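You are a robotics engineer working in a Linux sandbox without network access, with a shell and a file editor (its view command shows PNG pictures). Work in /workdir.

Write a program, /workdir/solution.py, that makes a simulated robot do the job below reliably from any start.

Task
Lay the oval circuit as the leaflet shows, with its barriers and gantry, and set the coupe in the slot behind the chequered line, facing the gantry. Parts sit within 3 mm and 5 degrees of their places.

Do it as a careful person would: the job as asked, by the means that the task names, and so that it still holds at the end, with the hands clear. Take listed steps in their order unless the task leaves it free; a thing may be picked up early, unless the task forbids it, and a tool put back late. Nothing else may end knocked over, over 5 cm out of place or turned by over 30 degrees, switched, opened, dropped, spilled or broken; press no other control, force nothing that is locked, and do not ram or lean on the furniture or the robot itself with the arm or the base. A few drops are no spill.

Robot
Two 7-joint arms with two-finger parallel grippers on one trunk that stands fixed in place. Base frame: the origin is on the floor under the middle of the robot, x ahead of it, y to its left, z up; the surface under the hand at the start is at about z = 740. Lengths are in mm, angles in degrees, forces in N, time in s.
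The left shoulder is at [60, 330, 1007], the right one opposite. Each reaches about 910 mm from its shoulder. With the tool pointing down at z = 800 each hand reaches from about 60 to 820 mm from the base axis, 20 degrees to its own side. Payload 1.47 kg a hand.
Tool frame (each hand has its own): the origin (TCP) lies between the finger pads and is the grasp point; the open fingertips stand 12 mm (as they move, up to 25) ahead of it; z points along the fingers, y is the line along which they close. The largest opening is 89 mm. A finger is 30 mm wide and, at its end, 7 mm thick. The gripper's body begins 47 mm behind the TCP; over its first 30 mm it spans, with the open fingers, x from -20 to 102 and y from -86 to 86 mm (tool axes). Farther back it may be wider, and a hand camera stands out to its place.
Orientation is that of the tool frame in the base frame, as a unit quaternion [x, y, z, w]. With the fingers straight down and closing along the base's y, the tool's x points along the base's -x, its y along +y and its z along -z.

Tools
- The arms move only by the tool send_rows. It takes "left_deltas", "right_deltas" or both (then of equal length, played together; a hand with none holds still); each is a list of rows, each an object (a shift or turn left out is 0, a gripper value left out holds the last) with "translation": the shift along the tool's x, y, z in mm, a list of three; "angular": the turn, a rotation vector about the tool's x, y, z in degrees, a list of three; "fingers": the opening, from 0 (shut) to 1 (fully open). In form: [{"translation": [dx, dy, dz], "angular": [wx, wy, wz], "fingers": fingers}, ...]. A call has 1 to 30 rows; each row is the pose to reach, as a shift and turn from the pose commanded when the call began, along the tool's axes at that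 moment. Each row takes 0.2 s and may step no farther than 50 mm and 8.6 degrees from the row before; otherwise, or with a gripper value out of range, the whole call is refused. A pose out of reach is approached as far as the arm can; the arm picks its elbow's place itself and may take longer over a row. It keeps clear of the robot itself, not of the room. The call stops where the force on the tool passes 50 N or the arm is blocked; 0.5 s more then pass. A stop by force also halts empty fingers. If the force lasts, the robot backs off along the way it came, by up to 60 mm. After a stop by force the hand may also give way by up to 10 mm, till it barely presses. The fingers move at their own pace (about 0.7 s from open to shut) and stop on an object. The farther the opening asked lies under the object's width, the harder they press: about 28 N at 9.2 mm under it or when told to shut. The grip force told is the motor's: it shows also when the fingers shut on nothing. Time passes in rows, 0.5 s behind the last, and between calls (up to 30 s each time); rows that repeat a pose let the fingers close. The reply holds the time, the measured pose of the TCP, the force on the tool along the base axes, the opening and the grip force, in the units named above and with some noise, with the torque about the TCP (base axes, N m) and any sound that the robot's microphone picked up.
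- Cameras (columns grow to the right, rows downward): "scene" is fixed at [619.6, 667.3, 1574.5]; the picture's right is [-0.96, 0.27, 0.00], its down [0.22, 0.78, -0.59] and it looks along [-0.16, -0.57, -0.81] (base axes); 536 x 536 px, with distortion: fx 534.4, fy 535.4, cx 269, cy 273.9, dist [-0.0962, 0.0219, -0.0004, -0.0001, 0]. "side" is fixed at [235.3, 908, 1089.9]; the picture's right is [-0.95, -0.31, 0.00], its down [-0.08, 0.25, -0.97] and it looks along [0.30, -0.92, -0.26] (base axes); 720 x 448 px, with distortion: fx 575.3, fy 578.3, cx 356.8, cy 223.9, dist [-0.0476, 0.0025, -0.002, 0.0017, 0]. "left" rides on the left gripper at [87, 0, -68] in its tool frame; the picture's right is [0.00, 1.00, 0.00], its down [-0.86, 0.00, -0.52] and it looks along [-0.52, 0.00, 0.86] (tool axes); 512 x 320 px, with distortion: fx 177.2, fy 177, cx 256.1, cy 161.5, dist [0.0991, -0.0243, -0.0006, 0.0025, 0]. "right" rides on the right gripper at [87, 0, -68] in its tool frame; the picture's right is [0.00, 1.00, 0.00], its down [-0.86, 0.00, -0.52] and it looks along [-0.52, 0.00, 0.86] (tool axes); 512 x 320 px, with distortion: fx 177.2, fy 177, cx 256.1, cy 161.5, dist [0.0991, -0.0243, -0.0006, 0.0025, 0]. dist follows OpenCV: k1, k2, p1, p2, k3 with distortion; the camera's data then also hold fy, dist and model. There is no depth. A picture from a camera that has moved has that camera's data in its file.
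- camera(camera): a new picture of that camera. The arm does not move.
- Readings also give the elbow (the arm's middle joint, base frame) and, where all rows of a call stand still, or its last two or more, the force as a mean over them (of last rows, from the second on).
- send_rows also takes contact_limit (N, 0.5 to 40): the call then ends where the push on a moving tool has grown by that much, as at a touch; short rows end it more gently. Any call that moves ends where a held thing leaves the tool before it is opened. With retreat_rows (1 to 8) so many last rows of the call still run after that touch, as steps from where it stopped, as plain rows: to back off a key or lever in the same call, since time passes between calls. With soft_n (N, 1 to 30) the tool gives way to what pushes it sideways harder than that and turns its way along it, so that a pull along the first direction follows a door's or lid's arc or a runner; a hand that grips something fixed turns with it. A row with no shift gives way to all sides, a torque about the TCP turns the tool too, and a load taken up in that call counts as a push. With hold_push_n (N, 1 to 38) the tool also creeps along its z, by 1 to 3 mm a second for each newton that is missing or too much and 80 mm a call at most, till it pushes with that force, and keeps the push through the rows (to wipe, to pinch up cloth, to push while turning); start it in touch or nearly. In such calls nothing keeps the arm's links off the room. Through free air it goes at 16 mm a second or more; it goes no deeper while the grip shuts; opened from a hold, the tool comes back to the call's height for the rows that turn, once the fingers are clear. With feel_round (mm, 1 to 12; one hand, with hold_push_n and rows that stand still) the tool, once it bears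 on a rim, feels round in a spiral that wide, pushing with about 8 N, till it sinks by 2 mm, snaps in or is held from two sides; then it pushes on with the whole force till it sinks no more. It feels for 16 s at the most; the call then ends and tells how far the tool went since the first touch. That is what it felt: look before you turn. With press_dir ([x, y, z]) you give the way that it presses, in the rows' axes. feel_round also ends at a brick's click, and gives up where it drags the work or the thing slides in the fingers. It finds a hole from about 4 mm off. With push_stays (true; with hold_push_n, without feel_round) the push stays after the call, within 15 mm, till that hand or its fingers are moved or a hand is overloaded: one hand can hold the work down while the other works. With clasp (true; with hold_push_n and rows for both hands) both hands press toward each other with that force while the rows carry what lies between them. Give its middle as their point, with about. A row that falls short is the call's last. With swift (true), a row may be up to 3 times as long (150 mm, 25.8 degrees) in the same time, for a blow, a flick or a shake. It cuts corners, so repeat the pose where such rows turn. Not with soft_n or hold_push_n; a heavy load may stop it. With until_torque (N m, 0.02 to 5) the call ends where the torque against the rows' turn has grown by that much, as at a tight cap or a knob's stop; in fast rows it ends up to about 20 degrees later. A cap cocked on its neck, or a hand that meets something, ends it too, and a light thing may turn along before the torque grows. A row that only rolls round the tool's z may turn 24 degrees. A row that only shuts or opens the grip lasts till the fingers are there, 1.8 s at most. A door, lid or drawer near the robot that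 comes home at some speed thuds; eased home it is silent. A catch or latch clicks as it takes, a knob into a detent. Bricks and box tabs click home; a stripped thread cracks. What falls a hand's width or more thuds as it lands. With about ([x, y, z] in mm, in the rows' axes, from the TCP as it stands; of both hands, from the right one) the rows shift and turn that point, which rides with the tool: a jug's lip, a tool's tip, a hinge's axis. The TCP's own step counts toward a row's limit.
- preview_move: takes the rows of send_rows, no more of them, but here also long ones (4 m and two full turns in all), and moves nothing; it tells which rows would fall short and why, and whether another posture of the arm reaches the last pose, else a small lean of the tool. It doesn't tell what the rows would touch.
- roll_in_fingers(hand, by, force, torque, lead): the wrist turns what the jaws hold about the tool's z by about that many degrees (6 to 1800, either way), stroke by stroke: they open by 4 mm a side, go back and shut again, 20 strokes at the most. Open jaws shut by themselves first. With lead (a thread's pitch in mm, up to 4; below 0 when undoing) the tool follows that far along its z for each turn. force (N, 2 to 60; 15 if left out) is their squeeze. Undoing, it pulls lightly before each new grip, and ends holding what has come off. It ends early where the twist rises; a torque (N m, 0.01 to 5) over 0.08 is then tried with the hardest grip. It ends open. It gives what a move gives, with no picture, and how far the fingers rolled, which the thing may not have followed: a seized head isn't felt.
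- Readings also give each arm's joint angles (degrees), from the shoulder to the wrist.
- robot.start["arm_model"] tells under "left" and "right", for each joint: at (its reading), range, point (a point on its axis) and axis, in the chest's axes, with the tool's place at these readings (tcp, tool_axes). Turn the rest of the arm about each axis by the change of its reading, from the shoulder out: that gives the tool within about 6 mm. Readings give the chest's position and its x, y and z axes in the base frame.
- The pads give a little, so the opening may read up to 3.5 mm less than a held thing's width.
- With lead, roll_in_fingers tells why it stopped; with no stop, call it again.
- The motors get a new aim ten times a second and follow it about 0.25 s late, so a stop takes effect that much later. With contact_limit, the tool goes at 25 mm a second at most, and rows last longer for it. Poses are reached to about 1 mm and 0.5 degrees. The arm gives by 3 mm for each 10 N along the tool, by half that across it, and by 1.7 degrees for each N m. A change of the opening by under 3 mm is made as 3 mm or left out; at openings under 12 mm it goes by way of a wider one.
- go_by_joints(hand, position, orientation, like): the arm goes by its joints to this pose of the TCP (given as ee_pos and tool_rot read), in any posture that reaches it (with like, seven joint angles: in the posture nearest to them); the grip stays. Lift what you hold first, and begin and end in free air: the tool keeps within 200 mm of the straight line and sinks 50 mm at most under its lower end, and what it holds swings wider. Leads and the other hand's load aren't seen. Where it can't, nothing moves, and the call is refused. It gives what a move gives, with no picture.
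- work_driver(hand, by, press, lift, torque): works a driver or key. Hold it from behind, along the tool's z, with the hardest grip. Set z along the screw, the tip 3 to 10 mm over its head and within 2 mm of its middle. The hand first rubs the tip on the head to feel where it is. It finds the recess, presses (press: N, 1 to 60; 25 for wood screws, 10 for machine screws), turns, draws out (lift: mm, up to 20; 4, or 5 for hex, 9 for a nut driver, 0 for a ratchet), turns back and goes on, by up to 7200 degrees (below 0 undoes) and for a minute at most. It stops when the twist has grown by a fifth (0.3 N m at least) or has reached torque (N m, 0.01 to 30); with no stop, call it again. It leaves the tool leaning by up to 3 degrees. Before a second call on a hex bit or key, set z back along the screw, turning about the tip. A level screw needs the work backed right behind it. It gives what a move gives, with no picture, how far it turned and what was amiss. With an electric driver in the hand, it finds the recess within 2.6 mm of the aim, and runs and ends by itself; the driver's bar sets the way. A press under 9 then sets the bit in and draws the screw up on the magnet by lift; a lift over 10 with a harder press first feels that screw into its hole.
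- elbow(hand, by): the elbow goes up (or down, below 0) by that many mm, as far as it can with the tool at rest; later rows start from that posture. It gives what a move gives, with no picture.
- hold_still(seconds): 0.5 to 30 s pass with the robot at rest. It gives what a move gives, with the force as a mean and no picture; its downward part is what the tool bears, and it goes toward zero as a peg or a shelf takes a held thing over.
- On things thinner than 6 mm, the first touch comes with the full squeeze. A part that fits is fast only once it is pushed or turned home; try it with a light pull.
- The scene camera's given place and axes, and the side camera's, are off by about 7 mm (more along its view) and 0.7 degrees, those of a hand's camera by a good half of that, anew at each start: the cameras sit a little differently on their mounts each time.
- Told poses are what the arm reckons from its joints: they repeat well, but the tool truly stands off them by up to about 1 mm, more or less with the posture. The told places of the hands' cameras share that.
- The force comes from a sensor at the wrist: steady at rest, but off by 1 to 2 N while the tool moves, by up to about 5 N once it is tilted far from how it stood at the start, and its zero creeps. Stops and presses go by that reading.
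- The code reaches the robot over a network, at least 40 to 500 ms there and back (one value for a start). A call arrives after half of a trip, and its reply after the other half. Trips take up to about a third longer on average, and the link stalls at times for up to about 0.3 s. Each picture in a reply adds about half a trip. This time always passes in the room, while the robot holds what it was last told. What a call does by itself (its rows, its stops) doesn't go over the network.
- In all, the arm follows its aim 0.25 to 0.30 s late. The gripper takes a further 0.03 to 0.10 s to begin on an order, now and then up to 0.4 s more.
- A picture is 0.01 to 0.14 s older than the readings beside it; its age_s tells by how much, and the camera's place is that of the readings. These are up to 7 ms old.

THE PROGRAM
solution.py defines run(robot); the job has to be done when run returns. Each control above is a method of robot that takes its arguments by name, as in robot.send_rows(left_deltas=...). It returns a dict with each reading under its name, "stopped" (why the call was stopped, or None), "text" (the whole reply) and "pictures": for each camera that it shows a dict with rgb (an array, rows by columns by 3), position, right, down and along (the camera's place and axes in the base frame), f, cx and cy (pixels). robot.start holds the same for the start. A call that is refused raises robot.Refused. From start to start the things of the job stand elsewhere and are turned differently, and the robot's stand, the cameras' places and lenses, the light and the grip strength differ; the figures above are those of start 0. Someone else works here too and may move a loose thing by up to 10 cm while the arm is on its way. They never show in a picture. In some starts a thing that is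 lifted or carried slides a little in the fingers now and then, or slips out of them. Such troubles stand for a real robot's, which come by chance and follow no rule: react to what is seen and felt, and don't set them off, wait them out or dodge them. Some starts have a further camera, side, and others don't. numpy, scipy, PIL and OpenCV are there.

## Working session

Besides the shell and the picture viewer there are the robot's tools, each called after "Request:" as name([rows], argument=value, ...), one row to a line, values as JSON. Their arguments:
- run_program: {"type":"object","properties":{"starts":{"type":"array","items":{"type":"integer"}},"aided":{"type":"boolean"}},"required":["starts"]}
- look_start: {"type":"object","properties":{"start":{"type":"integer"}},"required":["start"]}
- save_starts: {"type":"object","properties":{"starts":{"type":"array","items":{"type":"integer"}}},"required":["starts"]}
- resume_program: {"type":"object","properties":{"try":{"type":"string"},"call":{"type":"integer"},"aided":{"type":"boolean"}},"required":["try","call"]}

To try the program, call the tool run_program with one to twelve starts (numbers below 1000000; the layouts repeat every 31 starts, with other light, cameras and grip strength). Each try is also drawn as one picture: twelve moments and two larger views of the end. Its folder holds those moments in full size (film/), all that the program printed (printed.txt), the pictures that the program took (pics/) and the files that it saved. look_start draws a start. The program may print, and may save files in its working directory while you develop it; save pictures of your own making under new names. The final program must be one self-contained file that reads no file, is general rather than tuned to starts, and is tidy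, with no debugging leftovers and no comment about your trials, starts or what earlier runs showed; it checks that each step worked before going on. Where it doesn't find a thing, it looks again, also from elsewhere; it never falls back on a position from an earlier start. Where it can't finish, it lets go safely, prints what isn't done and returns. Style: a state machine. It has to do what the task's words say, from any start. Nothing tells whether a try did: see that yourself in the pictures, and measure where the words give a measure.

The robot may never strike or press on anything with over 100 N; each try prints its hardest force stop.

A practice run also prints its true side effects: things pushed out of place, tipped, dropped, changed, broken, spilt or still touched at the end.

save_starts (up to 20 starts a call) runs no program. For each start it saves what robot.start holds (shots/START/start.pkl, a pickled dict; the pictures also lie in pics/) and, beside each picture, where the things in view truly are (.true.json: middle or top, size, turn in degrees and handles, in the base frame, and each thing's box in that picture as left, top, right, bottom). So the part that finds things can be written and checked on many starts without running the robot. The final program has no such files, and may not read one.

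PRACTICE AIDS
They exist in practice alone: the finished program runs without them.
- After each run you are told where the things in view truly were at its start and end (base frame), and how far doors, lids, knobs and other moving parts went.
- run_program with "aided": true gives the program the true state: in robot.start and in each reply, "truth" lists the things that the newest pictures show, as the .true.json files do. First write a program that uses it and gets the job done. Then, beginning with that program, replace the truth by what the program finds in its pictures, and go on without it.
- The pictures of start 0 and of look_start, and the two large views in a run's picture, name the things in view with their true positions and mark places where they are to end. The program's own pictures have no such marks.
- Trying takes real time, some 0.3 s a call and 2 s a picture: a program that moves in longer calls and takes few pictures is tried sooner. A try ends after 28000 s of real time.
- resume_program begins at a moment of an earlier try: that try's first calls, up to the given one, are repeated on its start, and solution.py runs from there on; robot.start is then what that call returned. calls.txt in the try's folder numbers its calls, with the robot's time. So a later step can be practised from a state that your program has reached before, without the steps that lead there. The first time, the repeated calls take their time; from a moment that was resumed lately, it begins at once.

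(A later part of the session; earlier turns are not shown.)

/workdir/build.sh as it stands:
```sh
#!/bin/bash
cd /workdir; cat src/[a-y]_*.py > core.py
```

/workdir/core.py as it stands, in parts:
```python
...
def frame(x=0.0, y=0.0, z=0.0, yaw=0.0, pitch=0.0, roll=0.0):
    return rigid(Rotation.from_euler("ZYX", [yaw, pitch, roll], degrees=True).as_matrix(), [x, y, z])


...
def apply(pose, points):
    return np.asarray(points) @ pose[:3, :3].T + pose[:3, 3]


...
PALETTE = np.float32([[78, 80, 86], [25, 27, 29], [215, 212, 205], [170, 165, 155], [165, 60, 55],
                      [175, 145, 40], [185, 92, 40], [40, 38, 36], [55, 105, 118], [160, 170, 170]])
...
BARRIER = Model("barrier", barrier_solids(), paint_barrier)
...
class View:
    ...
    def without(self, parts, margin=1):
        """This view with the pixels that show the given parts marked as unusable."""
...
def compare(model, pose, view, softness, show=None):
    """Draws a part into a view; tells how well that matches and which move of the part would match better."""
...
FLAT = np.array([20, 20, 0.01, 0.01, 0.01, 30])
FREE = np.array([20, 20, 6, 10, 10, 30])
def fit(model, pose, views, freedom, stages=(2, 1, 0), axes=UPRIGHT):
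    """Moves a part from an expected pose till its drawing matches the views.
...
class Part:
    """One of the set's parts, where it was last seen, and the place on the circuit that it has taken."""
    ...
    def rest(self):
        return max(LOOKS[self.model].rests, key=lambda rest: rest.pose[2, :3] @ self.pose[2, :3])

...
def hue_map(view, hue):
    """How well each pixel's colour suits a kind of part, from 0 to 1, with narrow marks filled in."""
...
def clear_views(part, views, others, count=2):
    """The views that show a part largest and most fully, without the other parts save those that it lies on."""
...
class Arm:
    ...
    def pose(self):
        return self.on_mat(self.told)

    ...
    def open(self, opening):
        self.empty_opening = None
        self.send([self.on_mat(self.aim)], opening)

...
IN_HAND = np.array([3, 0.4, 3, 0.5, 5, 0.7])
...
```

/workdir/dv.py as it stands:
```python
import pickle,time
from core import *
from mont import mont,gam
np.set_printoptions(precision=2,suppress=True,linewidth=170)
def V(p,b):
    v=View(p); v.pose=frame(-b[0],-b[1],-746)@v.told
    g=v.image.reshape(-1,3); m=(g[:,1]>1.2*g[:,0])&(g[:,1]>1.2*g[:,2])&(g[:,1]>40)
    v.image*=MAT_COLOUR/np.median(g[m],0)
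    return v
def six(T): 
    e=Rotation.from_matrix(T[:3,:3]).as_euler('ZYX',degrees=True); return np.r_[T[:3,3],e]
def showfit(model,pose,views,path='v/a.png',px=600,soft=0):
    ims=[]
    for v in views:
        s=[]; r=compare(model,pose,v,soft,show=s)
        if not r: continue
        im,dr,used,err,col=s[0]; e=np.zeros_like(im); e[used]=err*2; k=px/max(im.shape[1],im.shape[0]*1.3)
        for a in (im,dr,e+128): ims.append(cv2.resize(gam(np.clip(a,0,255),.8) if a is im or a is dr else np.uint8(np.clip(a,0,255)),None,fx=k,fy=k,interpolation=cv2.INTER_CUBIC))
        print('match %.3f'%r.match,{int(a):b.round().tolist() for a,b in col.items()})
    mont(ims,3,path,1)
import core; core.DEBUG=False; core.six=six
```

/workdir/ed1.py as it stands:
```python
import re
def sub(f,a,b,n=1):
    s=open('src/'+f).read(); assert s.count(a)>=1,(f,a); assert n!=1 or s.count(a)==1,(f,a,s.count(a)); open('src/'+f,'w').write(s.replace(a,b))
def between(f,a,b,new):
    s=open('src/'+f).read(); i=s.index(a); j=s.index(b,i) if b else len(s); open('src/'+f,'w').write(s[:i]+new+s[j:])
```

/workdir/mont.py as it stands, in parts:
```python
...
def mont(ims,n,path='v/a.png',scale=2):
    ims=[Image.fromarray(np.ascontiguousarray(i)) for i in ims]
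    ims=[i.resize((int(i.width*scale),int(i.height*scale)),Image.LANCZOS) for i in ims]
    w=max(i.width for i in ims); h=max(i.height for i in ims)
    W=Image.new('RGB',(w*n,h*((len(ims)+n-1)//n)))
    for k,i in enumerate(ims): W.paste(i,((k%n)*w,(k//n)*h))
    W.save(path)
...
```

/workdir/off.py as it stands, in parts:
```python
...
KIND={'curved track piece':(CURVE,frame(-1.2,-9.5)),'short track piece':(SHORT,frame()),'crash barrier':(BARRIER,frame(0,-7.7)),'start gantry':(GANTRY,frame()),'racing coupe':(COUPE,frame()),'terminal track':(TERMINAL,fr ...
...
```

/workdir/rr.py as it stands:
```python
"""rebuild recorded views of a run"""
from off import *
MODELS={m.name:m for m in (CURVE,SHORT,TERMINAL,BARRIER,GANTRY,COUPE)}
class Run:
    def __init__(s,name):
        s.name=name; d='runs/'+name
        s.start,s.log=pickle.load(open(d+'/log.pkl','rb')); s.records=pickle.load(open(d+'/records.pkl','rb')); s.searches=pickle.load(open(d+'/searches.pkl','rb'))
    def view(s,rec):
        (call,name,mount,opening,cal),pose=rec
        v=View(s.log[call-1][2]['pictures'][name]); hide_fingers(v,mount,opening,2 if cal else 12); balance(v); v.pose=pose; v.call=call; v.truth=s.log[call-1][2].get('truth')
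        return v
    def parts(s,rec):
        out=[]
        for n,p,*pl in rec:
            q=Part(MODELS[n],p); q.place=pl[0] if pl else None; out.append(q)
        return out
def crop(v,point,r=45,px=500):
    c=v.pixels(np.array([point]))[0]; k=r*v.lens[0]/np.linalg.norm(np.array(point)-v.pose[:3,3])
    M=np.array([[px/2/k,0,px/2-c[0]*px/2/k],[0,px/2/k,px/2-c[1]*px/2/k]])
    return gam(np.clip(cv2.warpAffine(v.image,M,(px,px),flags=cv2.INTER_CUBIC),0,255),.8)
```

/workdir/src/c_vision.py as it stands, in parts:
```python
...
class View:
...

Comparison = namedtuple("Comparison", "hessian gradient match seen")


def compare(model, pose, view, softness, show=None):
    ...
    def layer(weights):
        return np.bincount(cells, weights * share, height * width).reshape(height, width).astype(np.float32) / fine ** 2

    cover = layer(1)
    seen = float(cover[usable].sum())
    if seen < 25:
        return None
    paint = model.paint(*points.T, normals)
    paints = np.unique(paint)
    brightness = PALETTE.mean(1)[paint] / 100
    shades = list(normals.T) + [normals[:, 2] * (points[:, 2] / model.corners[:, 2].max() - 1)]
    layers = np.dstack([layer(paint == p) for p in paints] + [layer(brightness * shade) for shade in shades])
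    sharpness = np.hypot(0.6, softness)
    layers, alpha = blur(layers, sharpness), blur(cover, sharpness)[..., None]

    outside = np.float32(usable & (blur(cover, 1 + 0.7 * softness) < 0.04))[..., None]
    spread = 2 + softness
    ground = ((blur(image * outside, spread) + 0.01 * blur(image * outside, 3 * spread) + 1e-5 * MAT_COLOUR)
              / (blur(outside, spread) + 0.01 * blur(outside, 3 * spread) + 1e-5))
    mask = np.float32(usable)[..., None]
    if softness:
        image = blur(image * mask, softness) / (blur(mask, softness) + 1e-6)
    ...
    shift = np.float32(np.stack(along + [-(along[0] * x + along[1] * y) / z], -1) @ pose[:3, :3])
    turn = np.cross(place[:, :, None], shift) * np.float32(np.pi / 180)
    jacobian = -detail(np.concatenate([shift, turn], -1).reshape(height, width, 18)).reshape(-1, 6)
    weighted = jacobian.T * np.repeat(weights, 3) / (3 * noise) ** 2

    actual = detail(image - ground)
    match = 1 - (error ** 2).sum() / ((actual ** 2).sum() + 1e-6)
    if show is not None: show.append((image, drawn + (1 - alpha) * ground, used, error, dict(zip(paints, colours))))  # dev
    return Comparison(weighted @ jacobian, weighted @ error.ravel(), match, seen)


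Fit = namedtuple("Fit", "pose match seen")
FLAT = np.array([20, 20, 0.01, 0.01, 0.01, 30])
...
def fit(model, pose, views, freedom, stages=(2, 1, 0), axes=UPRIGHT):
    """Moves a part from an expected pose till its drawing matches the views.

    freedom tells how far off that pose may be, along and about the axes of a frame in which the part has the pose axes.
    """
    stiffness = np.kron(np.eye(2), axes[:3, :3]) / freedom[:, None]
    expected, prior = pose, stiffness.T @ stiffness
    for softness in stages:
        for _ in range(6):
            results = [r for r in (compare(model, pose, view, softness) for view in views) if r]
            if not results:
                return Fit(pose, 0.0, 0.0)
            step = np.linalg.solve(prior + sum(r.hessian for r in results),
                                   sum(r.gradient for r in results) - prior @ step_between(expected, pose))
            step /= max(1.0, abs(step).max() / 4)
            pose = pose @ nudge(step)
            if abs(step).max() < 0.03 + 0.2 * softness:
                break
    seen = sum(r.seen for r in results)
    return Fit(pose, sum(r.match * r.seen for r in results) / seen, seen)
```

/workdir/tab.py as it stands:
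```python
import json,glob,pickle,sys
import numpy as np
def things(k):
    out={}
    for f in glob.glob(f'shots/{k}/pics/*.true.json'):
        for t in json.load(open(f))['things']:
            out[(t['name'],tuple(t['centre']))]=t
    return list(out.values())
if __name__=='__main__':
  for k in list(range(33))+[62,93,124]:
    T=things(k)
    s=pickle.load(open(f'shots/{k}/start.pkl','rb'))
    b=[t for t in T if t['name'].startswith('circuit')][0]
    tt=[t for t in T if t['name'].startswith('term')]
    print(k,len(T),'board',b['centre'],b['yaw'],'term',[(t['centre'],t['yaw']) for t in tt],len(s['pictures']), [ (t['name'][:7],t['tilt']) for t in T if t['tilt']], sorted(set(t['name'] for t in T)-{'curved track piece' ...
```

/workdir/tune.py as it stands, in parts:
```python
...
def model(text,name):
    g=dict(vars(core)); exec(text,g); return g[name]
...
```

View /workdir/runs/022_start165/film.png

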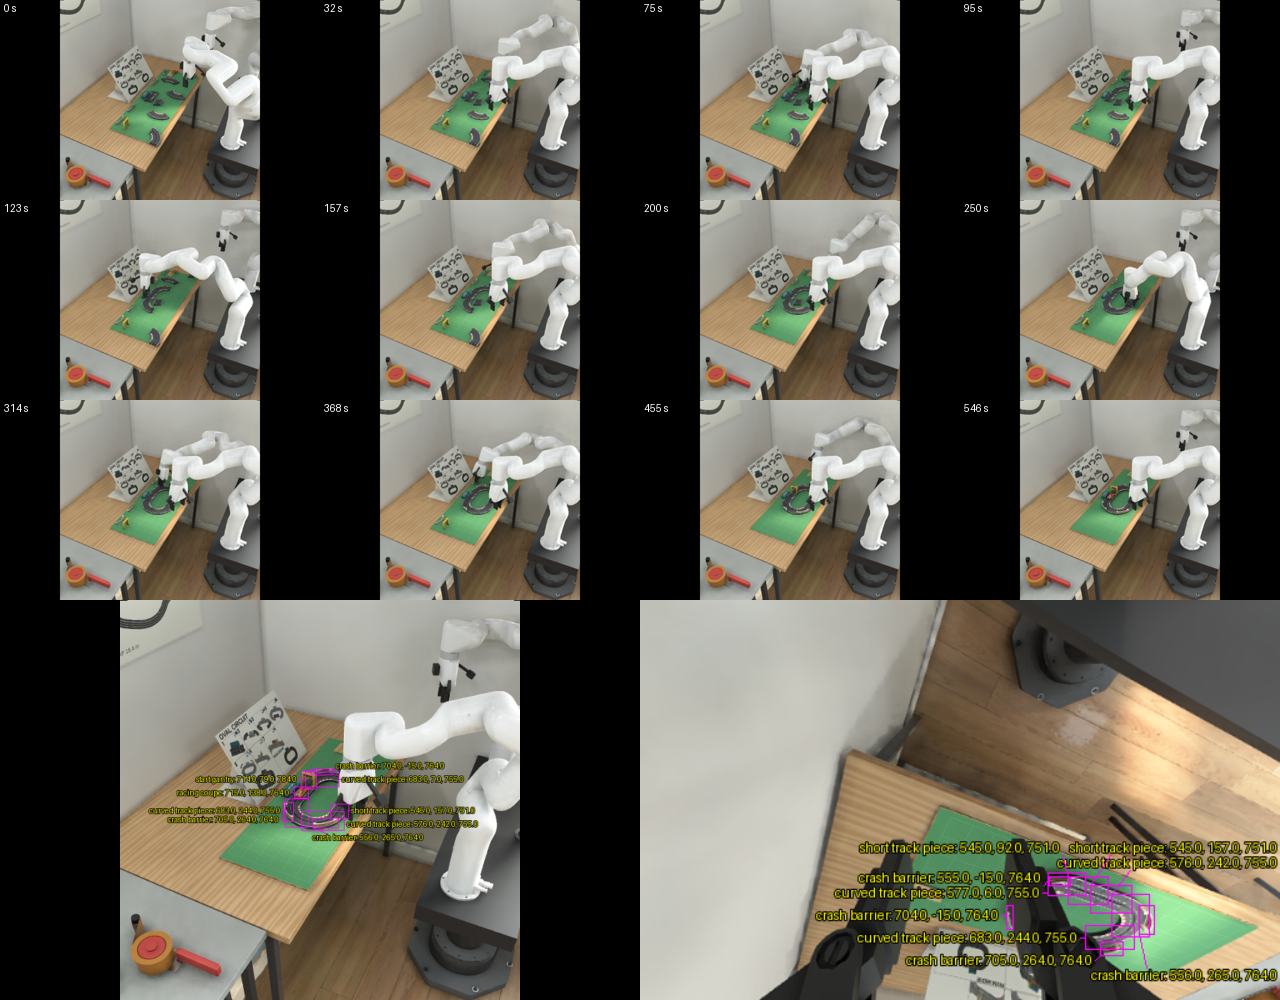

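```bash
cd /workdir && cat > g4.py <<'EOF'
import pickle,numpy as np,glob,re,sys
from collections import Counter
kinds=Counter()
for d in sorted(sum([glob.glob('runs/%s_start*'%a) for a in sys.argv[1:]],[])):
    try: s,log=pickle.load(open(d+'/log.pkl','rb'))
    except Exception: continue
    b=[t for r in [s]+[r for _,_,r in log if isinstance(r,dict)] for t in r.get('truth') or [] if 'board' in t['name']]
    by=b[0]['centre'][1] if b else np.nan
    low=min((r['right_elbow'][1]-by,i) for i,(n,kw,r) in enumerate([(0,0,s)]+log) if isinstance(r,dict) and 'right_elbow' in r)
    for i,(n,kw,r) in enumerate(log,1):
        if isinstance(r,dict):
            for l in r['text'].split('\n'):
                if not re.match(r"^(t|left_\w+|right_\w+|left_joint angles|right_joint angles|chest \w+|stops so far):",l): kinds[re.sub(r'-?[\d.]+','#',l)[:110]]+=1
                if 'leant' in l or 'blocked' in l: print(d[5:],i,n,l[:60],np.round(r['right_joint angles']),np.round(r['right_elbow']),'by',by)
for k,v in kinds.most_common(): print(v,k)
EOF
python g4.py 014 017 018 022
```

```text
017_start7 84 send_rows the right forearm leant on something, up to 36 N [ 57. -20. -68. 169. 112.  28.  12.] [  56. -424. 1289.] by 75.0
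017_start7 84 send_rows stopped in row 1 (right hand): the arm was blocked (forearm  [ 57. -20. -68. 169. 112.  28.  12.] [  56. -424. 1289.] by 75.0
017_start7 86 send_rows the right forearm leant on something, up to 78 N [ 55. -18. -66. 169. 112.  28.  13.] [  59. -416. 1292.] by 75.0
017_start7 86 send_rows stopped in row 1 (right hand): the arm was blocked (forearm  [ 55. -18. -66. 169. 112.  28.  13.] [  59. -416. 1292.] by 75.0
022_start165 1 go_by_joints the right forearm leant on something, up to 20 N [ 34. -25.  -8. 122.  -2.  83. -43.] [-1.000e+00 -3.790e+02  1.294e+03] by 125.0
022_start165 1 go_by_joints stopped (right hand): the arm was blocked (forearm on someth [ 34. -25.  -8. 122.  -2.  83. -43.] [-1.000e+00 -3.790e+02  1.294e+03] by 125.0
022_start165 2 go_by_joints the right forearm leant on something, up to 16 N [ 34. -25.  -8. 122.  -2.  83. -44.] [-1.000e+00 -3.800e+02  1.294e+03] by 125.0
022_start165 4 go_by_joints the right forearm leant on something, up to 28 N [ 28. -27.  -7. 124.  -2.  83. -13.] [ -15. -377. 1291.] by 125.0
022_start165 4 go_by_joints stopped (right hand): the arm was blocked (forearm on someth [ 28. -27.  -7. 124.  -2.  83. -13.] [ -15. -377. 1291.] by 125.0
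022_start165 5 go_by_joints the right forearm leant on something, up to 11 N [ 28. -27.  -7. 124.  -2.  83. -14.] [ -15. -377. 1291.] by 125.0
022_start165 7 go_by_joints the right forearm leant on something, up to 11 N [ -1. -42.   1. 139.   0.  83. 155.] [ -95. -327. 1261.] by 125.0
5161 taken
4657 left joints allow a turn about the tool's z of: [#, #]
4277 right joints allow a turn about the tool's z of: [#, #]
1314 left_mean force: [#, #, #]
1314 right_mean force: [#, #, #]
287 stopped in row # (left hand): the force on the tool changed by as much as was asked; the commanded pose now li
286 stopped in row # (right hand): the force on the tool changed by as much as was asked; the commanded pose now l
66 hardest press of base, trunk or arm so far: # N
19 stopped in row # (right hand): the held thing left the tool; the commanded pose is now the measured one
12 stopped in row # (left hand): the held thing left the tool; the commanded pose is now the measured one
7 the right forearm leant on something, up to # N
3 right hand out of reach, approached as far as the arm can: row # (row #: the arm is stretched; short by # mm a
2 stopped in row # (right hand): the arm was blocked (forearm on something outside); the commanded pose is now t
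2 left hand out of reach, approached as far as the arm can: row # (row #: the arm is stretched; short by # mm an
2 stopped (right hand): the arm was blocked (forearm on something outside); the commanded pose is now the measur
```

```bash
cd /workdir && cat q2.py; cat q4.py; python q2.py 022_start182 barrier 0 2>&1 | cut -c1-200 | tail -50
```

```text
"""debug a recorded search: q2.py run model index"""
from rr import *
core.DEBUG=True
R=Run(sys.argv[1]); s=[s for s in R.searches if sys.argv[2] in s['model']][int(sys.argv[3])]
views=[R.view(x) for x in s['views']]; known=R.parts(s['known']); m=MODELS[s['model']]
area=np.unpackbits(s['area'])[:len(SEARCH_X)*len(SEARCH_Y)].reshape(len(SEARCH_X),-1)>0
f=search(m,s['count'],views,known,area,s['hints'])
b=[t for v in views for t in v.truth if 'board' in t['name']]+[t for t in R.start['truth'] if 'board' in t['name']]; b=b[0]['centre']
c=np.argwhere(area).mean(0); c=np.array([SEARCH_X[0]+2*c[0],SEARCH_Y[0]+2*c[1]])
T=[(np.array(t['centre'])-[b[0],b[1],746],t['yaw'],t['tilt']) for v in views for t in v.truth if sys.argv[2] in t['name']]
t=min(T,key=lambda t:np.linalg.norm(t[0][:2]-c)); print('truth',t)
ims=[]
for v in sorted(views,key=lambda v:np.linalg.norm(v.pose[:3,3]-t[0]))[:2]:
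    ims.append(crop(v,t[0],70,350)); w=copy.copy(v); w.image=np.dstack([hue_map(v,LOOKS[m].hue)*255]*3); ims.append(crop(w,t[0],70,350))
cv2.imwrite('v/q1.png',np.uint8(np.hstack(ims))[...,::-1])
"""re-run recorded searches: python q4.py 014 [model]"""
from rr import *
import core,collections
stat=collections.defaultdict(list)
for d in sorted(glob.glob('runs/%s*'%sys.argv[1])):
    R=Run(d[5:])
    for s in R.searches:
        if len(sys.argv)>2 and sys.argv[2] not in s['model']: continue
        if len(s['views'])>12: continue
        views=[R.view(x) for x in s['views']]; known=R.parts(s['known']); m=MODELS[s['model']]
        area=np.unpackbits(s['area'])[:len(SEARCH_X)*len(SEARCH_Y)].reshape(len(SEARCH_X),-1)>0
        t=time.time(); f=search(m,s['count'],views,known,area,s['hints'])
        for p in f:
            vs=clear_views(p,views,known)
            c=max(share_in_view(p,v,hue_map(v,LOOKS[m].hue)) for v in vs)/max(share_in_view(p,v) for v in vs)
            stat[m.name].append(round(c,2))
            if min([gap_between(p.pose,q)[0] for q in s['found']],default=99)>2: print(d,s['call'],m.name,'NEW',six(p.pose).round(),'col %.2f'%c,'%.0fs'%(time.time()-t))
        for q in s['found']:
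            if min([gap_between(p.pose,q)[0] for p in f],default=99)>2: print(d,s['call'],m.name,'GONE',six(q).round())
for k,v in stat.items(): print(k,len(v),np.sort(v)[:6],np.median(v))
       coloured 0.60 shown 1.00 lowest -14.5 inside 0.00
     barrier [-155.  -432.     0.  -172.5    0.     0. ] [-169.14 -431.35  -11.65 -166.99   -0.67   -8.29] 0.32 876 0.0 False
       coloured 0.47 shown 0.53 lowest 0.0 inside 0.00
     barrier [133. 336.   0. -90.   0.   0.] [133.07 335.9    0.   -90.92  -0.     0.  ] 0.92 406 0.0 False
       coloured 0.47 shown 0.53 lowest 0.0 inside 0.00
       coloured 0.26 shown 0.74 lowest -0.0 inside 0.27
     barrier [ 121.  -182.     0.    37.5    0.     0. ] [ 115.14 -184.42    0.     45.91    0.      0.  ] 0.32 1425 0.27 False
       coloured 0.01 shown 0.33 lowest -0.0 inside 0.32
     barrier [ 121.  -326.     0.    37.5    0.     0. ] [ 132.02 -323.75   -0.     43.75   -0.     -0.  ] 0.11 263 0.32 False
       coloured 0.12 shown 0.93 lowest -16.1 inside 0.00
     barrier [-169.  286.    0.  105.    0.    0.] [-159.29  287.68    6.66  107.18   16.96  -43.52] 0.44 2420 0.0 False
       coloured 0.06 shown 0.74 lowest -14.7 inside 0.06
     barrier [ 167.  -266.     0.    67.5    0.     0. ] [ 166.8  -259.51   -1.37   81.29   12.82  -15.11] 0.43 441 0.06 False
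       coloured 0.17 shown 1.00 lowest -0.8 inside 0.12
     barrier [ 163. -404.    0.  -45.    0.    0.] [ 157.83 -400.      5.84  -55.76    5.7    -9.08] 0.36 2027 0.12 False
       coloured 0.41 shown 1.00 lowest -5.5 inside 0.21
     barrier [129.   190.    16.05 -90.     0.   -90.  ] [139.47 191.12   6.62 -82.94   9.9  -18.35] 0.55 2637 0.21 False
       coloured 0.05 shown 0.44 lowest -11.6 inside 0.10
     barrier [145.   190.    16.05  90.     0.   -90.  ] [ 148.49  199.75   16.42   77.28   12.59 -162.89] 0.53 2615 0.1 False
       coloured 0.43 shown 1.00 lowest 3.1 inside 0.44
     barrier [ 129.   -190.     16.05  -90.      0.    -90.  ] [ 135.23 -186.33   11.79  -92.85   -4.69  -19.42] 0.5 2661 0.44 False
       coloured 0.05 shown 0.45 lowest -6.8 inside 0.17
     barrier [ 145.   -190.     16.05   90.      0.    -90.  ] [ 145.47 -189.25   19.58   84.78   10.04 -160.9 ] 0.5 2458 0.17 False
       coloured 0.44 shown 1.00 lowest 5.1 inside 0.39
     barrier [ 129.   -334.     16.05  -90.      0.    -90.  ] [ 134.95 -329.14   12.02  -89.11    1.24  -22.08] 0.52 1501 0.39 False
       coloured 0.05 shown 0.44 lowest -10.7 inside 0.09
     barrier [ 145.   -334.     16.05   90.      0.    -90.  ] [ 148.62 -326.59   15.65   84.13    9.37 -153.3 ] 0.51 1374 0.09 False
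       coloured 0.17 shown 0.96 lowest 1.2 inside 0.02
     barrier [-181.    298.     16.05   90.      0.    -90.  ] [-151.91  284.84   14.55   92.28    2.11  -47.65] 0.96 866 0.02 False
       coloured 0.17 shown 0.96 lowest 1.2 inside 0.02
       coloured 0.12 shown 0.99 lowest -16.0 inside 0.00
     barrier [-181.   -268.     16.05   90.      0.    -90.  ] [-176.01 -235.54    9.98   92.13   14.65  -84.93] 0.79 2420 0.0 False
       coloured 0.12 shown 0.99 lowest -16.0 inside 0.00
       coloured 0.25 shown 0.53 lowest -2.7 inside 0.15
     barrier [ 133.   -260.     16.05  -90.      0.    -90.  ] [ 142.89 -265.07   22.08  -91.18   -9.07 -101.36] 0.34 494 0.15 False
       coloured 0.09 shown 0.59 lowest -9.2 inside 0.11
     barrier [ 149.   -260.     16.05   90.      0.    -90.  ] [ 153.67 -305.23   14.87   87.57    4.76 -117.67] 0.59 444 0.11 False
       coloured 0.44 shown 0.95 lowest -8.5 inside 0.00
     barrier [-181.   -414.     16.05   90.      0.    -90.  ] [-176.92 -419.68   11.9    81.19  -11.15  -51.5 ] 0.42 2190 0.0 False
       coloured 0.23 shown 0.90 lowest -5.3 inside 0.08
     barrier [-181.   -180.     16.05   90.      0.    -90.  ] [-175.31 -194.38   13.71   90.47    4.38  -81.09] 0.65 3523 0.08 False
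       coloured 0.23 shown 0.90 lowest -5.3 inside 0.08
       coloured 0.28 shown 0.66 lowest -12.2 inside 0.00
     barrier [145.   336.    16.05  82.5    0.   -90.  ] [ 147.86  321.27   20.41   76.6    17.28 -125.19] 0.5 1121 0.0 False
       coloured 0.32 shown 0.77 lowest -25.2 inside 0.00
     barrier [129.   338.    16.05 -97.5    0.   -90.  ] [ 143.48  337.21    1.58 -118.91  -29.23  -27.62] 0.5 1114 0.0 False
       coloured 0.67 shown 1.00 lowest -4.8 inside 0.00
     barrier [-181.     66.     16.05   90.      0.    -90.  ] [-175.2    68.25   13.51   89.55   -3.51  -79.97] 0.78 2582 0.0 True
       coloured 0.67 shown 1.00 lowest -4.8 inside 0.00
truth (array([140., 190.,   8.]), -90.0, 0)
```

```bash
cd /workdir && cat > g5.py <<'EOF'
from rr import *
ims=[]
for run,pts in (('022_start182',[(133,336,8),(-175,68,5)]),('022_start183',[(161,-324,6),(-176,252,5)])):
    R=Run(run); s=[s for s in R.searches if 'barrier' in s['model']][0]
    views=[R.view(x) for x in s['views']]; known=R.parts(s['known'])
    for p in pts:
        row=[]
        for v in sorted(views,key=lambda v:np.linalg.norm(v.pose[:3,3]-p))[:2]:
            row.append(crop(v,p,70,330)); w=copy.copy(v); w.image=np.dstack([hue_map(v,'pale')*255]*3)*(0.5+0.5*v.without(known).usable[...,None]); w.image[...,0]=np.where(v.without(known).usable,w.image[...,0],90); row.append(crop(w,p,70,330))
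        ims.append(np.hstack(row))
cv2.imwrite('v/a.png',np.uint8(np.vstack(ims))[...,::-1])
EOF
python g5.py; python q2.py 022_start183 barrier 0 2>&1 | cut -c1-200 | grep -B1 -E '\[ *1[4-7][0-9]\. +-3[0-4]|True'
```

```text
       coloured 0.88 shown 1.00 lowest -0.0 inside 0.00
     barrier [ 135. -190.    0.  -90.    0.    0.] [ 133.24 -189.94   -0.    -89.96    0.     -0.  ] 0.89 1045 0.0 True
--
       coloured 0.89 shown 1.00 lowest 0.0 inside 0.00
     barrier [135. 190.   0. -90.   0.   0.] [133.35 190.45   0.   -90.06  -0.     0.  ] 0.96 2185 0.0 True
--
       coloured 0.86 shown 1.00 lowest -0.0 inside 0.00
     barrier [135. 334.   0. -90.   0.   0.] [133.44 335.29  -0.   -90.03   0.    -0.  ] 0.94 1582 0.0 True
--
       coloured 0.30 shown 1.00 lowest -0.0 inside 0.00
     barrier [ 155. -328.    0.  -45.    0.    0.] [ 168.96 -318.97   -0.    -44.1     0.     -0.  ] 0.64 1008 0.0 False
--
       coloured 0.29 shown 1.00 lowest -0.0 inside 0.00
     barrier [ 173. -340.    0.  -30.    0.    0.] [ 171.92 -321.63   -0.    -42.21   -0.     -0.  ] 0.65 1020 0.0 False
--
       coloured 0.19 shown 0.81 lowest -0.0 inside 0.00
     barrier [ 141.  -304.     0.   -67.5    0.     0. ] [ 155.21 -303.68    0.    -52.49   -0.     -0.  ] 0.67 793 0.0 False
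--
       coloured 0.43 shown 0.64 lowest -0.0 inside 0.12
     barrier [ -47.  -430.     0.  -172.5    0.     0. ] [ -59.79 -430.94   -0.   -168.95    0.     -0.  ] 0.46 1336 0.12 True
--
       coloured 0.43 shown 1.00 lowest -14.8 inside 0.00
     barrier [ 161.   -320.     16.05  135.      0.    -90.  ] [ 181.72 -313.32    8.16  142.52   -4.91 -155.14] 0.53 1051 0.0 False
       coloured 0.32 shown 1.00 lowest -8.8 inside 0.00
     barrier [ 149.   -330.     16.05  -45.      0.    -90.  ] [ 168.68 -320.15    1.38  -47.25   -5.24  -23.61] 0.51 1174 0.0 False
--
       coloured 0.74 shown 0.93 lowest -5.1 inside 0.00
     barrier [-181.    258.     16.05   90.      0.    -90.  ] [-176.31  252.74   10.49   93.15   -1.41  -65.53] 0.86 2782 0.0 True
```

View /workdir/v/a.png

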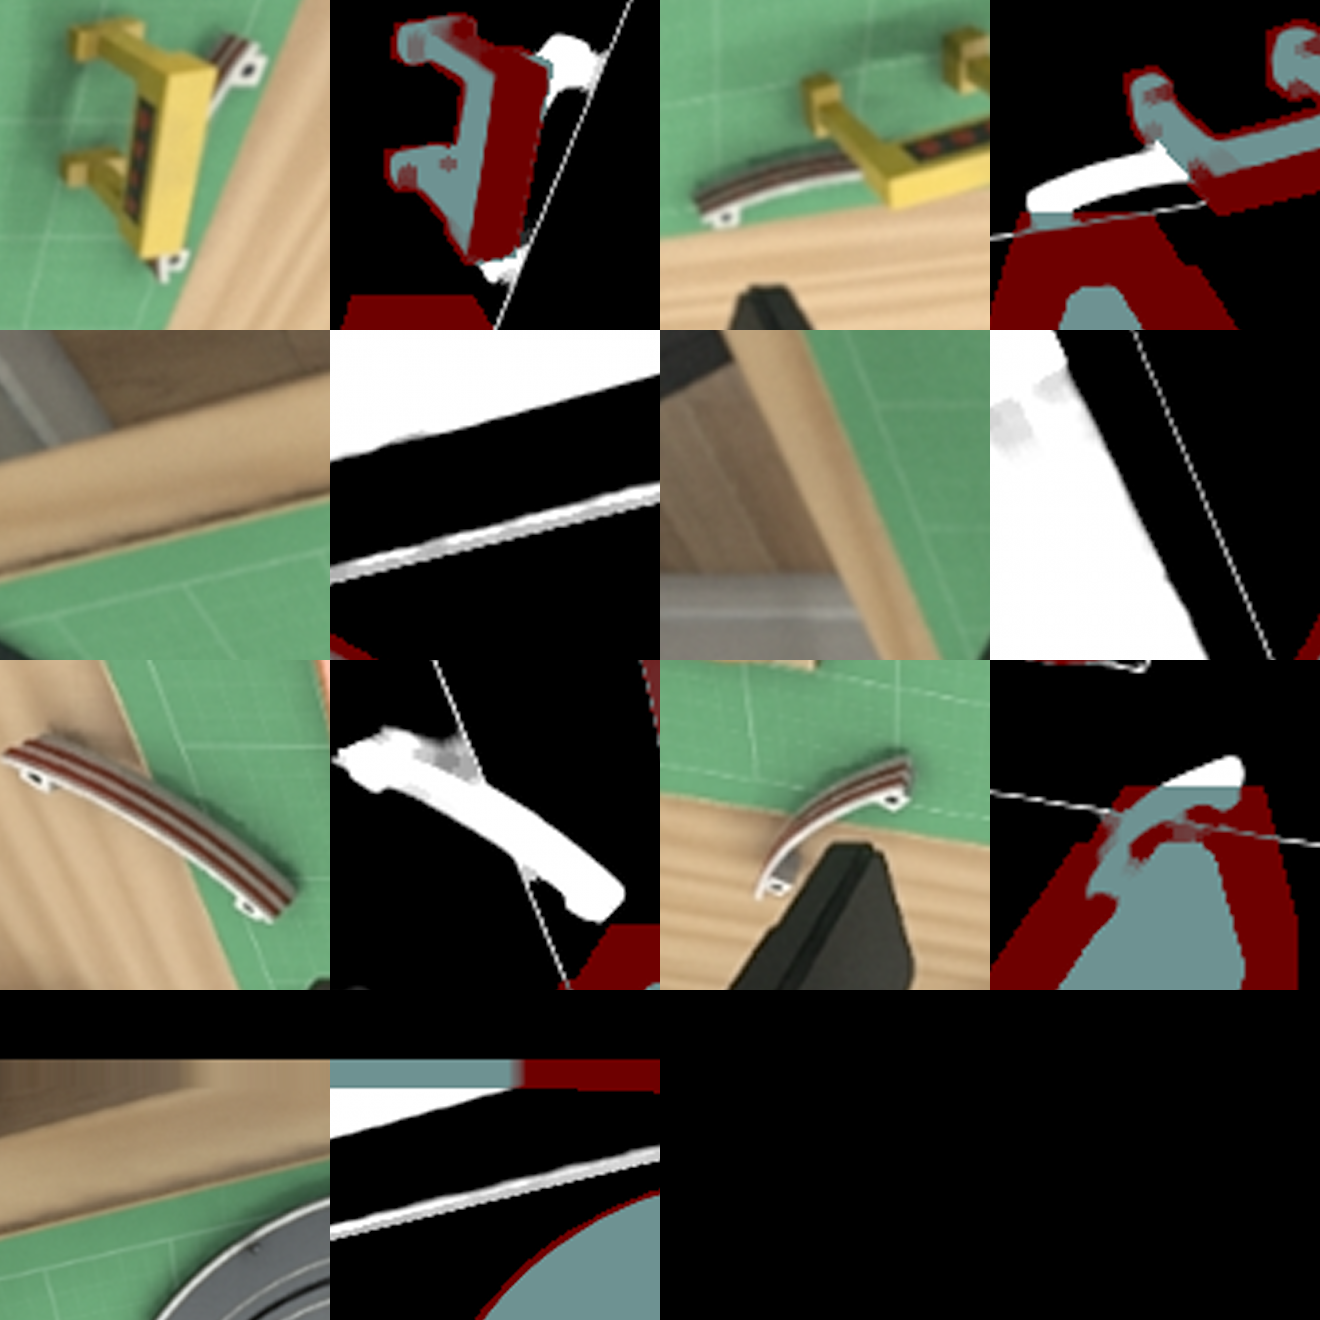

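```bash
cd /workdir && cat off.py | head -40; cat > g6.py <<'EOF'
from rr import *
np.set_printoptions(precision=2,suppress=True,linewidth=200)
R=Run('022_start183'); s=[s for s in R.searches if 'barrier' in s['model']][0]
views=[R.view(x) for x in s['views']]; known=R.parts(s['known'])
print([t for v in views for t in v.truth if 'barrier' in t['name'] and t['centre'][0]>740][:1])
g=Part(BARRIER,frame(155,-328,0,-45)); vs=clear_views(g,views,known); print(len(vs))
for st in ((3,2,1,0),(2,1,0),(1,0)):
    for F in (FLAT,FREE):
        r=fit(BARRIER,g.pose,vs,F,st); print(st,six(r.pose),round(r.match,2))
ims=[]
for pose in (r.pose,frame(169,-319,0,-44)):
  for soft in (3,0):
    sh=[]; c=compare(BARRIER,pose,vs[0],soft,sh); print(c.match,{k:v.round() for k,v in sh[0][4].items()})
    ims+= [np.uint8(np.clip(sh[0][0],0,255)),np.uint8(np.clip(sh[0][1],0,255))]
mont(ims,4,'v/a.png',3)
EOF
python g6.py
```

```text
import pickle,sys,glob,time
from dv import *
from tab import things
KIND={'curved track piece':(CURVE,frame(-1.2,-9.5)),'short track piece':(SHORT,frame()),'crash barrier':(BARRIER,frame(0,-7.7)),'start gantry':(GANTRY,frame()),'racing coupe':(COUPE,frame()),'terminal track':(TERMINAL,frame(0,-16.8))}
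def truth_parts(T,board=None):
    b=board or [t for t in T if t['name']=='circuit work board'][0]['centre']
    out=[]
    for t in T:
        if t['name'] in KIND:
            m,o=KIND[t['name']]
            out.append((m,frame(t['centre'][0]-b[0],t['centre'][1]-b[1],t['foot_top_z'][0]-746 if not t['tilt'] else 0,t['yaw'])@o,t['tilt']))
    return out,b
class Replay:
    class Refused(Exception): pass
    def __init__(s,f):
        s.start,s.log=pickle.load(open(f,'rb'))
def replay_survey(f):
    R=Replay(f)
    arms=[Arm(R,n) for n in('left','right')]
    mat=find_mat([View(p) for p in R.start['pictures'].values()], NOMINAL_MAT, 240, range(-12, 13, 3))
    for a in arms:a.mat=mat
    views=[]
    for name,kw,r in R.log:
        if not isinstance(r,dict): continue
        if name=='camera':
            a=arms[kw['camera']=='right']; R.camera=lambda camera:r
            v=a.picture()
            if not views:
                shift=find_mat([v],np.eye(4),45,[0]); v.pose=inverse(shift)@v.pose
            v.doubt=locate_camera(v,(8.0,1.5),(14,8,4,2,1.5,1.5))
            views.append(v); calibrate(arms,views)
            for a in arms: a.calibrated=False
        else:
            for a in arms:
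                if a.name+'_ee_pos' in r: a.note(r)
    return arms,views
if __name__=='__main__':
  out={}
  for f in sorted(glob.glob('runs/008_start*/log.pkl')):
    k=int(f.split('start')[1].split('/')[0]); t=time.time()
[{'name': 'crash barrier', 'centre': [751.0, -299.0, 753.0], 'size': [94.0, 17.0, 16.0], 'yaw': -39.0, 'tilt': 15, 'foot_top_z': [740.0, 767.0]}]
1
(3, 2, 1, 0) [ 157.54 -327.66    0.    -43.03    0.     -0.  ] 0.61
(3, 2, 1, 0) [ 157.29 -329.54   -0.77  -39.66    3.35  -14.52] 0.91
(2, 1, 0) [ 157.53 -327.64    0.    -43.04    0.     -0.  ] 0.61
(2, 1, 0) [ 157.4  -328.85   -1.41  -40.71    2.42  -14.17] 0.94
(1, 0) [ 157.54 -327.66    0.    -43.03    0.     -0.  ] 0.61
(1, 0) [ 157.4  -328.88   -1.4   -40.7     2.44  -14.32] 0.94
0.8610976391686714 {np.uint8(2): array([198., 192., 185.]), np.uint8(4): array([168.,  83.,  70.]), np.uint8(7): array([41., 38., 36.])}
0.939331162330862 {np.uint8(2): array([177., 143., 130.]), np.uint8(4): array([90., 40., 27.]), np.uint8(7): array([-10.,  -8., -18.])}
0.8683426716031178 {np.uint8(2): array([211., 206., 190.]), np.uint8(4): array([158.,  79.,  58.]), np.uint8(7): array([42., 40., 37.])}
0.6467392138945559 {np.uint8(2): array([251., 179., 153.]), np.uint8(4): array([188., 154., 113.]), np.uint8(7): array([176., 164., 127.])}
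```

View /workdir/v/a.png

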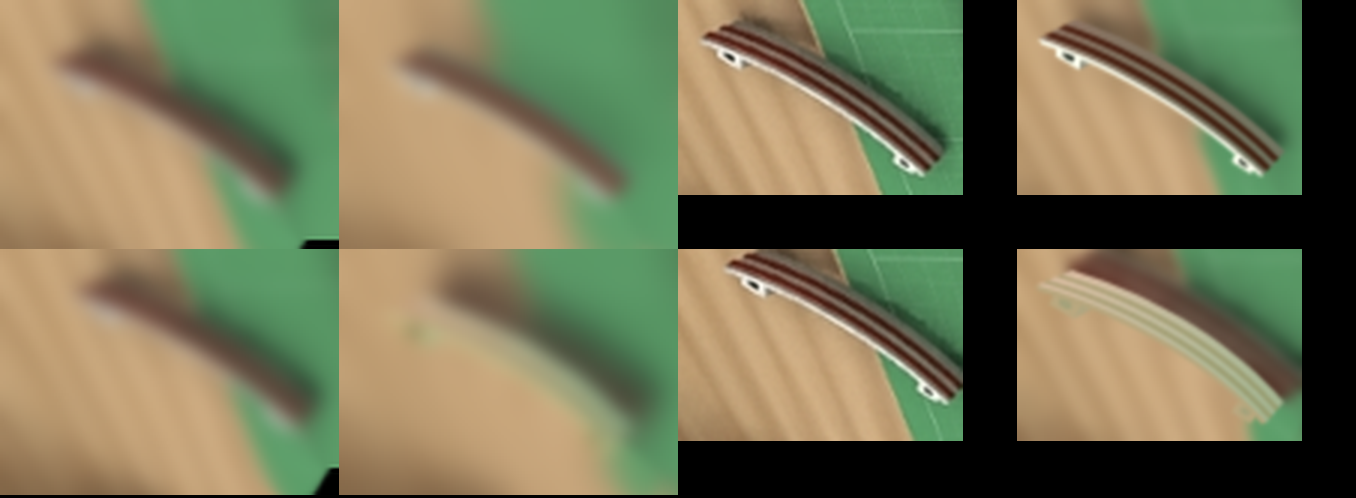

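```bash
cd /workdir && cp -r src src_old3 && python - <<'EOF'
from ed1 import *
sub('c_vision.py','''Comparison = namedtuple("Comparison", "hessian gradient match seen")
''','''def contrast(nominal, found):
    """How strongly the differences between a part's paints show in the colours found for them; 1 is in full."""
    nominal = nominal - nominal.mean(0)
    return ((nominal * found).mean() + 100) / ((nominal ** 2).mean() + 100)


Comparison = namedtuple("Comparison", "hessian gradient match seen contrast")
''')
sub('c_vision.py','''    paints = np.unique(paint)
    brightness = PALETTE.mean(1)[paint] / 100
    shades = list(normals.T) + [normals[:, 2] * (points[:, 2] / model.corners[:, 2].max() - 1)]
    layers = np.dstack([layer(paint == p) for p in paints] + [layer(brightness * shade) for shade in shades])
''','''    paints = np.unique(paint)
    brightness = PALETTE.mean(1)[paint] / 100
    shades = list(normals.T) + [normals[:, 2] * (points[:, 2] / model.corners[:, 2].max() - 1)]
    shares = np.array([paint == p for p in paints] + [brightness * shade for shade in shades], np.float32)
    layers = np.dstack([layer(values) for values in shares])
''')
sub('c_vision.py','''    return Comparison(weighted @ jacobian, weighted @ error.ravel(), match, seen)
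''','''    sample = np.flatnonzero(usable.ravel()[cells])[::7]
    pattern = contrast(PALETTE[paint[sample]], shares[:, sample].T @ colours)
    return Comparison(weighted @ jacobian, weighted @ error.ravel(), match, seen, pattern)
''')
sub('c_vision.py','''Fit = namedtuple("Fit", "pose match seen")''','''Fit = namedtuple("Fit", "pose match seen contrast")''')
sub('c_vision.py','''return Fit(pose, 0.0, 0.0)''','''return Fit(pose, 0.0, 0.0, 0.0)''')
sub('c_vision.py','''    return Fit(pose, sum(r.match * r.seen for r in results) / seen, seen)''','''    return Fit(pose, sum(r.match * r.seen for r in results) / seen, seen, sum(r.contrast * r.seen for r in results) / seen)''')
EOF
./build.sh; cat dv.py | head -12; cat > g7.py <<'EOF'
"""contrast stats of true fits (examine/host/load records)"""
from rr import *
import collections
st=collections.defaultdict(list)
for d in sorted(sum([glob.glob('runs/%s*'%a) for a in sys.argv[1:]],[])):
    R=Run(d[5:]); b=[t for r in [R.start]+[r for _,_,r in R.log if isinstance(r,dict)] for t in r.get('truth') or [] if 'board' in t['name']][0]['centre']
    cache={}
    for i,rec in enumerate(R.records):
        parts=R.parts(rec['parts']); p=parts[rec['part']]; others=[q for q in parts if q is not p]
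        if p.model.ends and i%4: continue
        views=[cache.setdefault(x[0][0],None) or R.view(x) for x in rec['views']]
        for v in views: cache[v.call]=v
        if rec['kind']=='examine': vs=clear_views(p,views,others)
        elif rec['kind']=='host': vs=[views[0].without(others)]
        else: vs=views
        if not vs: continue
        r=fit(p.model,p.pose,vs,FLAT if rec['kind']!='load' else IN_HAND,(0,),p.rest.pose)
        T=[np.array(t['centre'])-[b[0],b[1],746] for v in views for t in v.truth if KIND.get(t['name'],[0])[0] is p.model]
        true=min([np.linalg.norm(t-apply(r.pose,p.model.middle)) for t in T],default=99)<14
        if r.match>0.45: st[p.model.name,rec['kind'],true].append((round(r.contrast,2),round(r.match,2),d[5:],rec['call']))
for k in sorted(st):
    v=sorted(st[k]); print(k,len(v),'median',v[len(v)//2][0],'|',' '.join('%.2f/%.2f(%s:%d)'%(c,m,d.replace('_start','s'),n) for c,m,d,n in (v[:4] if k[2] else v[::-1][:6])))
EOF
export OMP_NUM_THREADS=1; (time python g7.py 022) > v/g7a.txt 2>&1 & python g7.py 018_start1 017 > v/g7b.txt 2>&1; wait; cat v/g7a.txt v/g7b.txt
```

```text
import pickle,time
from core import *
from mont import mont,gam
np.set_printoptions(precision=2,suppress=True,linewidth=170)
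def V(p,b):
    v=View(p); v.pose=frame(-b[0],-b[1],-746)@v.told
    g=v.image.reshape(-1,3); m=(g[:,1]>1.2*g[:,0])&(g[:,1]>1.2*g[:,2])&(g[:,1]>40)
    v.image*=MAT_COLOUR/np.median(g[m],0)
    return v
def six(T): 
    e=Rotation.from_matrix(T[:3,:3]).as_euler('ZYX',degrees=True); return np.r_[T[:3,3],e]
def showfit(model,pose,views,path='v/a.png',px=600,soft=0):
('barrier', 'examine', np.False_) 1 median 0.05 | 0.05/0.73(022s182:540)
('barrier', 'examine', np.True_) 157 median 0.8 | 0.32/0.68(022s167:319) 0.50/0.89(022s167:288) 0.52/0.91(022s185:259) 0.55/0.92(022s185:288)
('barrier', 'load', np.True_) 92 median 0.67 | 0.44/0.84(022s167:211) 0.46/0.74(022s167:209) 0.49/0.92(022s185:249) 0.50/0.82(022s182:220)
('coupe', 'examine', np.True_) 52 median 0.84 | 0.65/0.74(022s167:380) 0.68/0.70(022s167:385) 0.70/0.73(022s155:348) 0.70/0.75(022s185:381)
('coupe', 'load', np.True_) 25 median 0.66 | 0.54/0.46(022s178:334) 0.60/0.59(022s155:334) 0.60/0.61(022s155:336) 0.63/0.62(022s167:392)
('curve', 'examine', np.True_) 45 median 1.1 | 0.92/0.87(022s185:23) 0.93/0.91(022s167:133) 0.93/0.91(022s185:159) 0.94/0.92(022s167:22)
('curve', 'host', np.True_) 66 median 1.19 | 0.86/0.88(022s185:259) 0.93/0.96(022s158:195) 0.94/0.95(022s158:233) 0.96/0.91(022s165:102)
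('curve', 'load', np.True_) 26 median 1.03 | 0.91/0.89(022s167:141) 0.91/0.90(022s167:70) 0.92/0.88(022s167:30) 0.92/0.88(022s185:31)
('gantry', 'examine', np.True_) 42 median 0.97 | 0.78/0.89(022s178:307) 0.80/0.77(022s185:329) 0.80/0.86(022s178:302) 0.83/0.81(022s158:312)
('gantry', 'load', np.True_) 24 median 0.81 | 0.67/0.74(022s167:351) 0.67/0.77(022s167:353) 0.73/0.73(022s185:318) 0.74/0.71(022s182:552)
('short straight', 'examine', np.True_) 33 median 1.14 | 0.91/0.91(022s185:212) 0.94/0.88(022s185:57) 0.99/0.97(022s167:419) 1.01/0.90(022s167:173)
('short straight', 'host', np.True_) 12 median 1.2 | 0.89/0.93(022s182:187) 0.91/0.96(022s182:206) 1.05/0.94(022s165:150) 1.09/0.97(022s165:170)
('short straight', 'load', np.True_) 15 median 1.19 | 0.83/0.85(022s185:193) 0.86/0.87(022s178:169) 0.87/0.85(022s183:171) 1.00/0.86(022s167:185)
('terminal track', 'host', np.True_) 35 median 1.03 | 0.86/0.75(022s155:348) 0.88/0.67(022s182:91) 0.93/0.83(022s185:318) 0.95/0.68(022s165:54)

real	1m14.254s
user	1m13.196s
sys	0m0.849s
('barrier', 'examine', np.True_) 129 median 0.84 | -0.36/0.83(017s7:175) -0.22/0.66(017s7:68) 0.45/0.82(017s2:81) 0.59/0.92(018s19:228)
('barrier', 'load', np.True_) 51 median 0.77 | 0.54/0.88(018s19:219) 0.55/0.62(018s17:273) 0.57/0.83(018s19:217) 0.57/0.88(018s15:249)
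('coupe', 'examine', np.True_) 39 median 0.84 | 0.59/0.47(017s7:120) 0.60/0.48(017s2:118) 0.61/0.51(017s7:94) 0.65/0.51(017s7:105)
('coupe', 'load', np.True_) 11 median 0.74 | 0.65/0.54(018s19:472) 0.66/0.60(018s16:391) 0.67/0.66(018s16:389) 0.73/0.59(018s18:462)
('curve', 'examine', np.True_) 16 median 1.24 | 0.99/0.93(018s19:64) 1.07/0.95(018s15:63) 1.08/0.92(018s15:22) 1.12/0.94(018s19:22)
('curve', 'host', np.True_) 40 median 1.21 | 0.92/0.93(018s19:228) 1.01/0.94(018s16:259) 1.01/0.95(018s16:322) 1.05/0.89(018s16:133)
('curve', 'load', np.True_) 13 median 1.13 | 0.98/0.88(018s18:146) 0.99/0.89(018s18:44) 1.01/0.89(018s15:30) 1.03/0.90(018s18:81)
('gantry', 'examine', np.True_) 57 median 0.98 | 0.47/0.89(018s18:384) 0.60/0.83(017s7:146) 0.64/0.50(017s7:35) 0.64/0.76(017s7:50)
('gantry', 'load', np.True_) 12 median 0.85 | 0.76/0.70(018s16:351) 0.78/0.71(018s16:349) 0.80/0.74(018s15:478) 0.83/0.75(018s19:434)
('short straight', 'examine', np.True_) 13 median 1.22 | 1.02/0.94(018s18:186) 1.13/0.94(018s16:58) 1.18/0.91(018s16:85) 1.18/0.94(018s18:22)
('short straight', 'host', np.True_) 8 median 1.29 | 1.01/0.93(018s19:147) 1.02/0.93(018s16:179) 1.07/0.93(018s19:161) 1.08/0.97(018s16:192)
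('short straight', 'load', np.True_) 4 median 1.42 | 1.19/0.81(018s16:156) 1.40/0.88(018s19:124) 1.42/0.84(018s17:198) 1.45/0.77(018s14:166)
('terminal track', 'host', np.True_) 18 median 1.12 | 0.97/0.66(018s19:52) 1.01/0.71(018s16:403) 1.03/0.57(018s15:548) 1.03/0.65(018s15:51)
```

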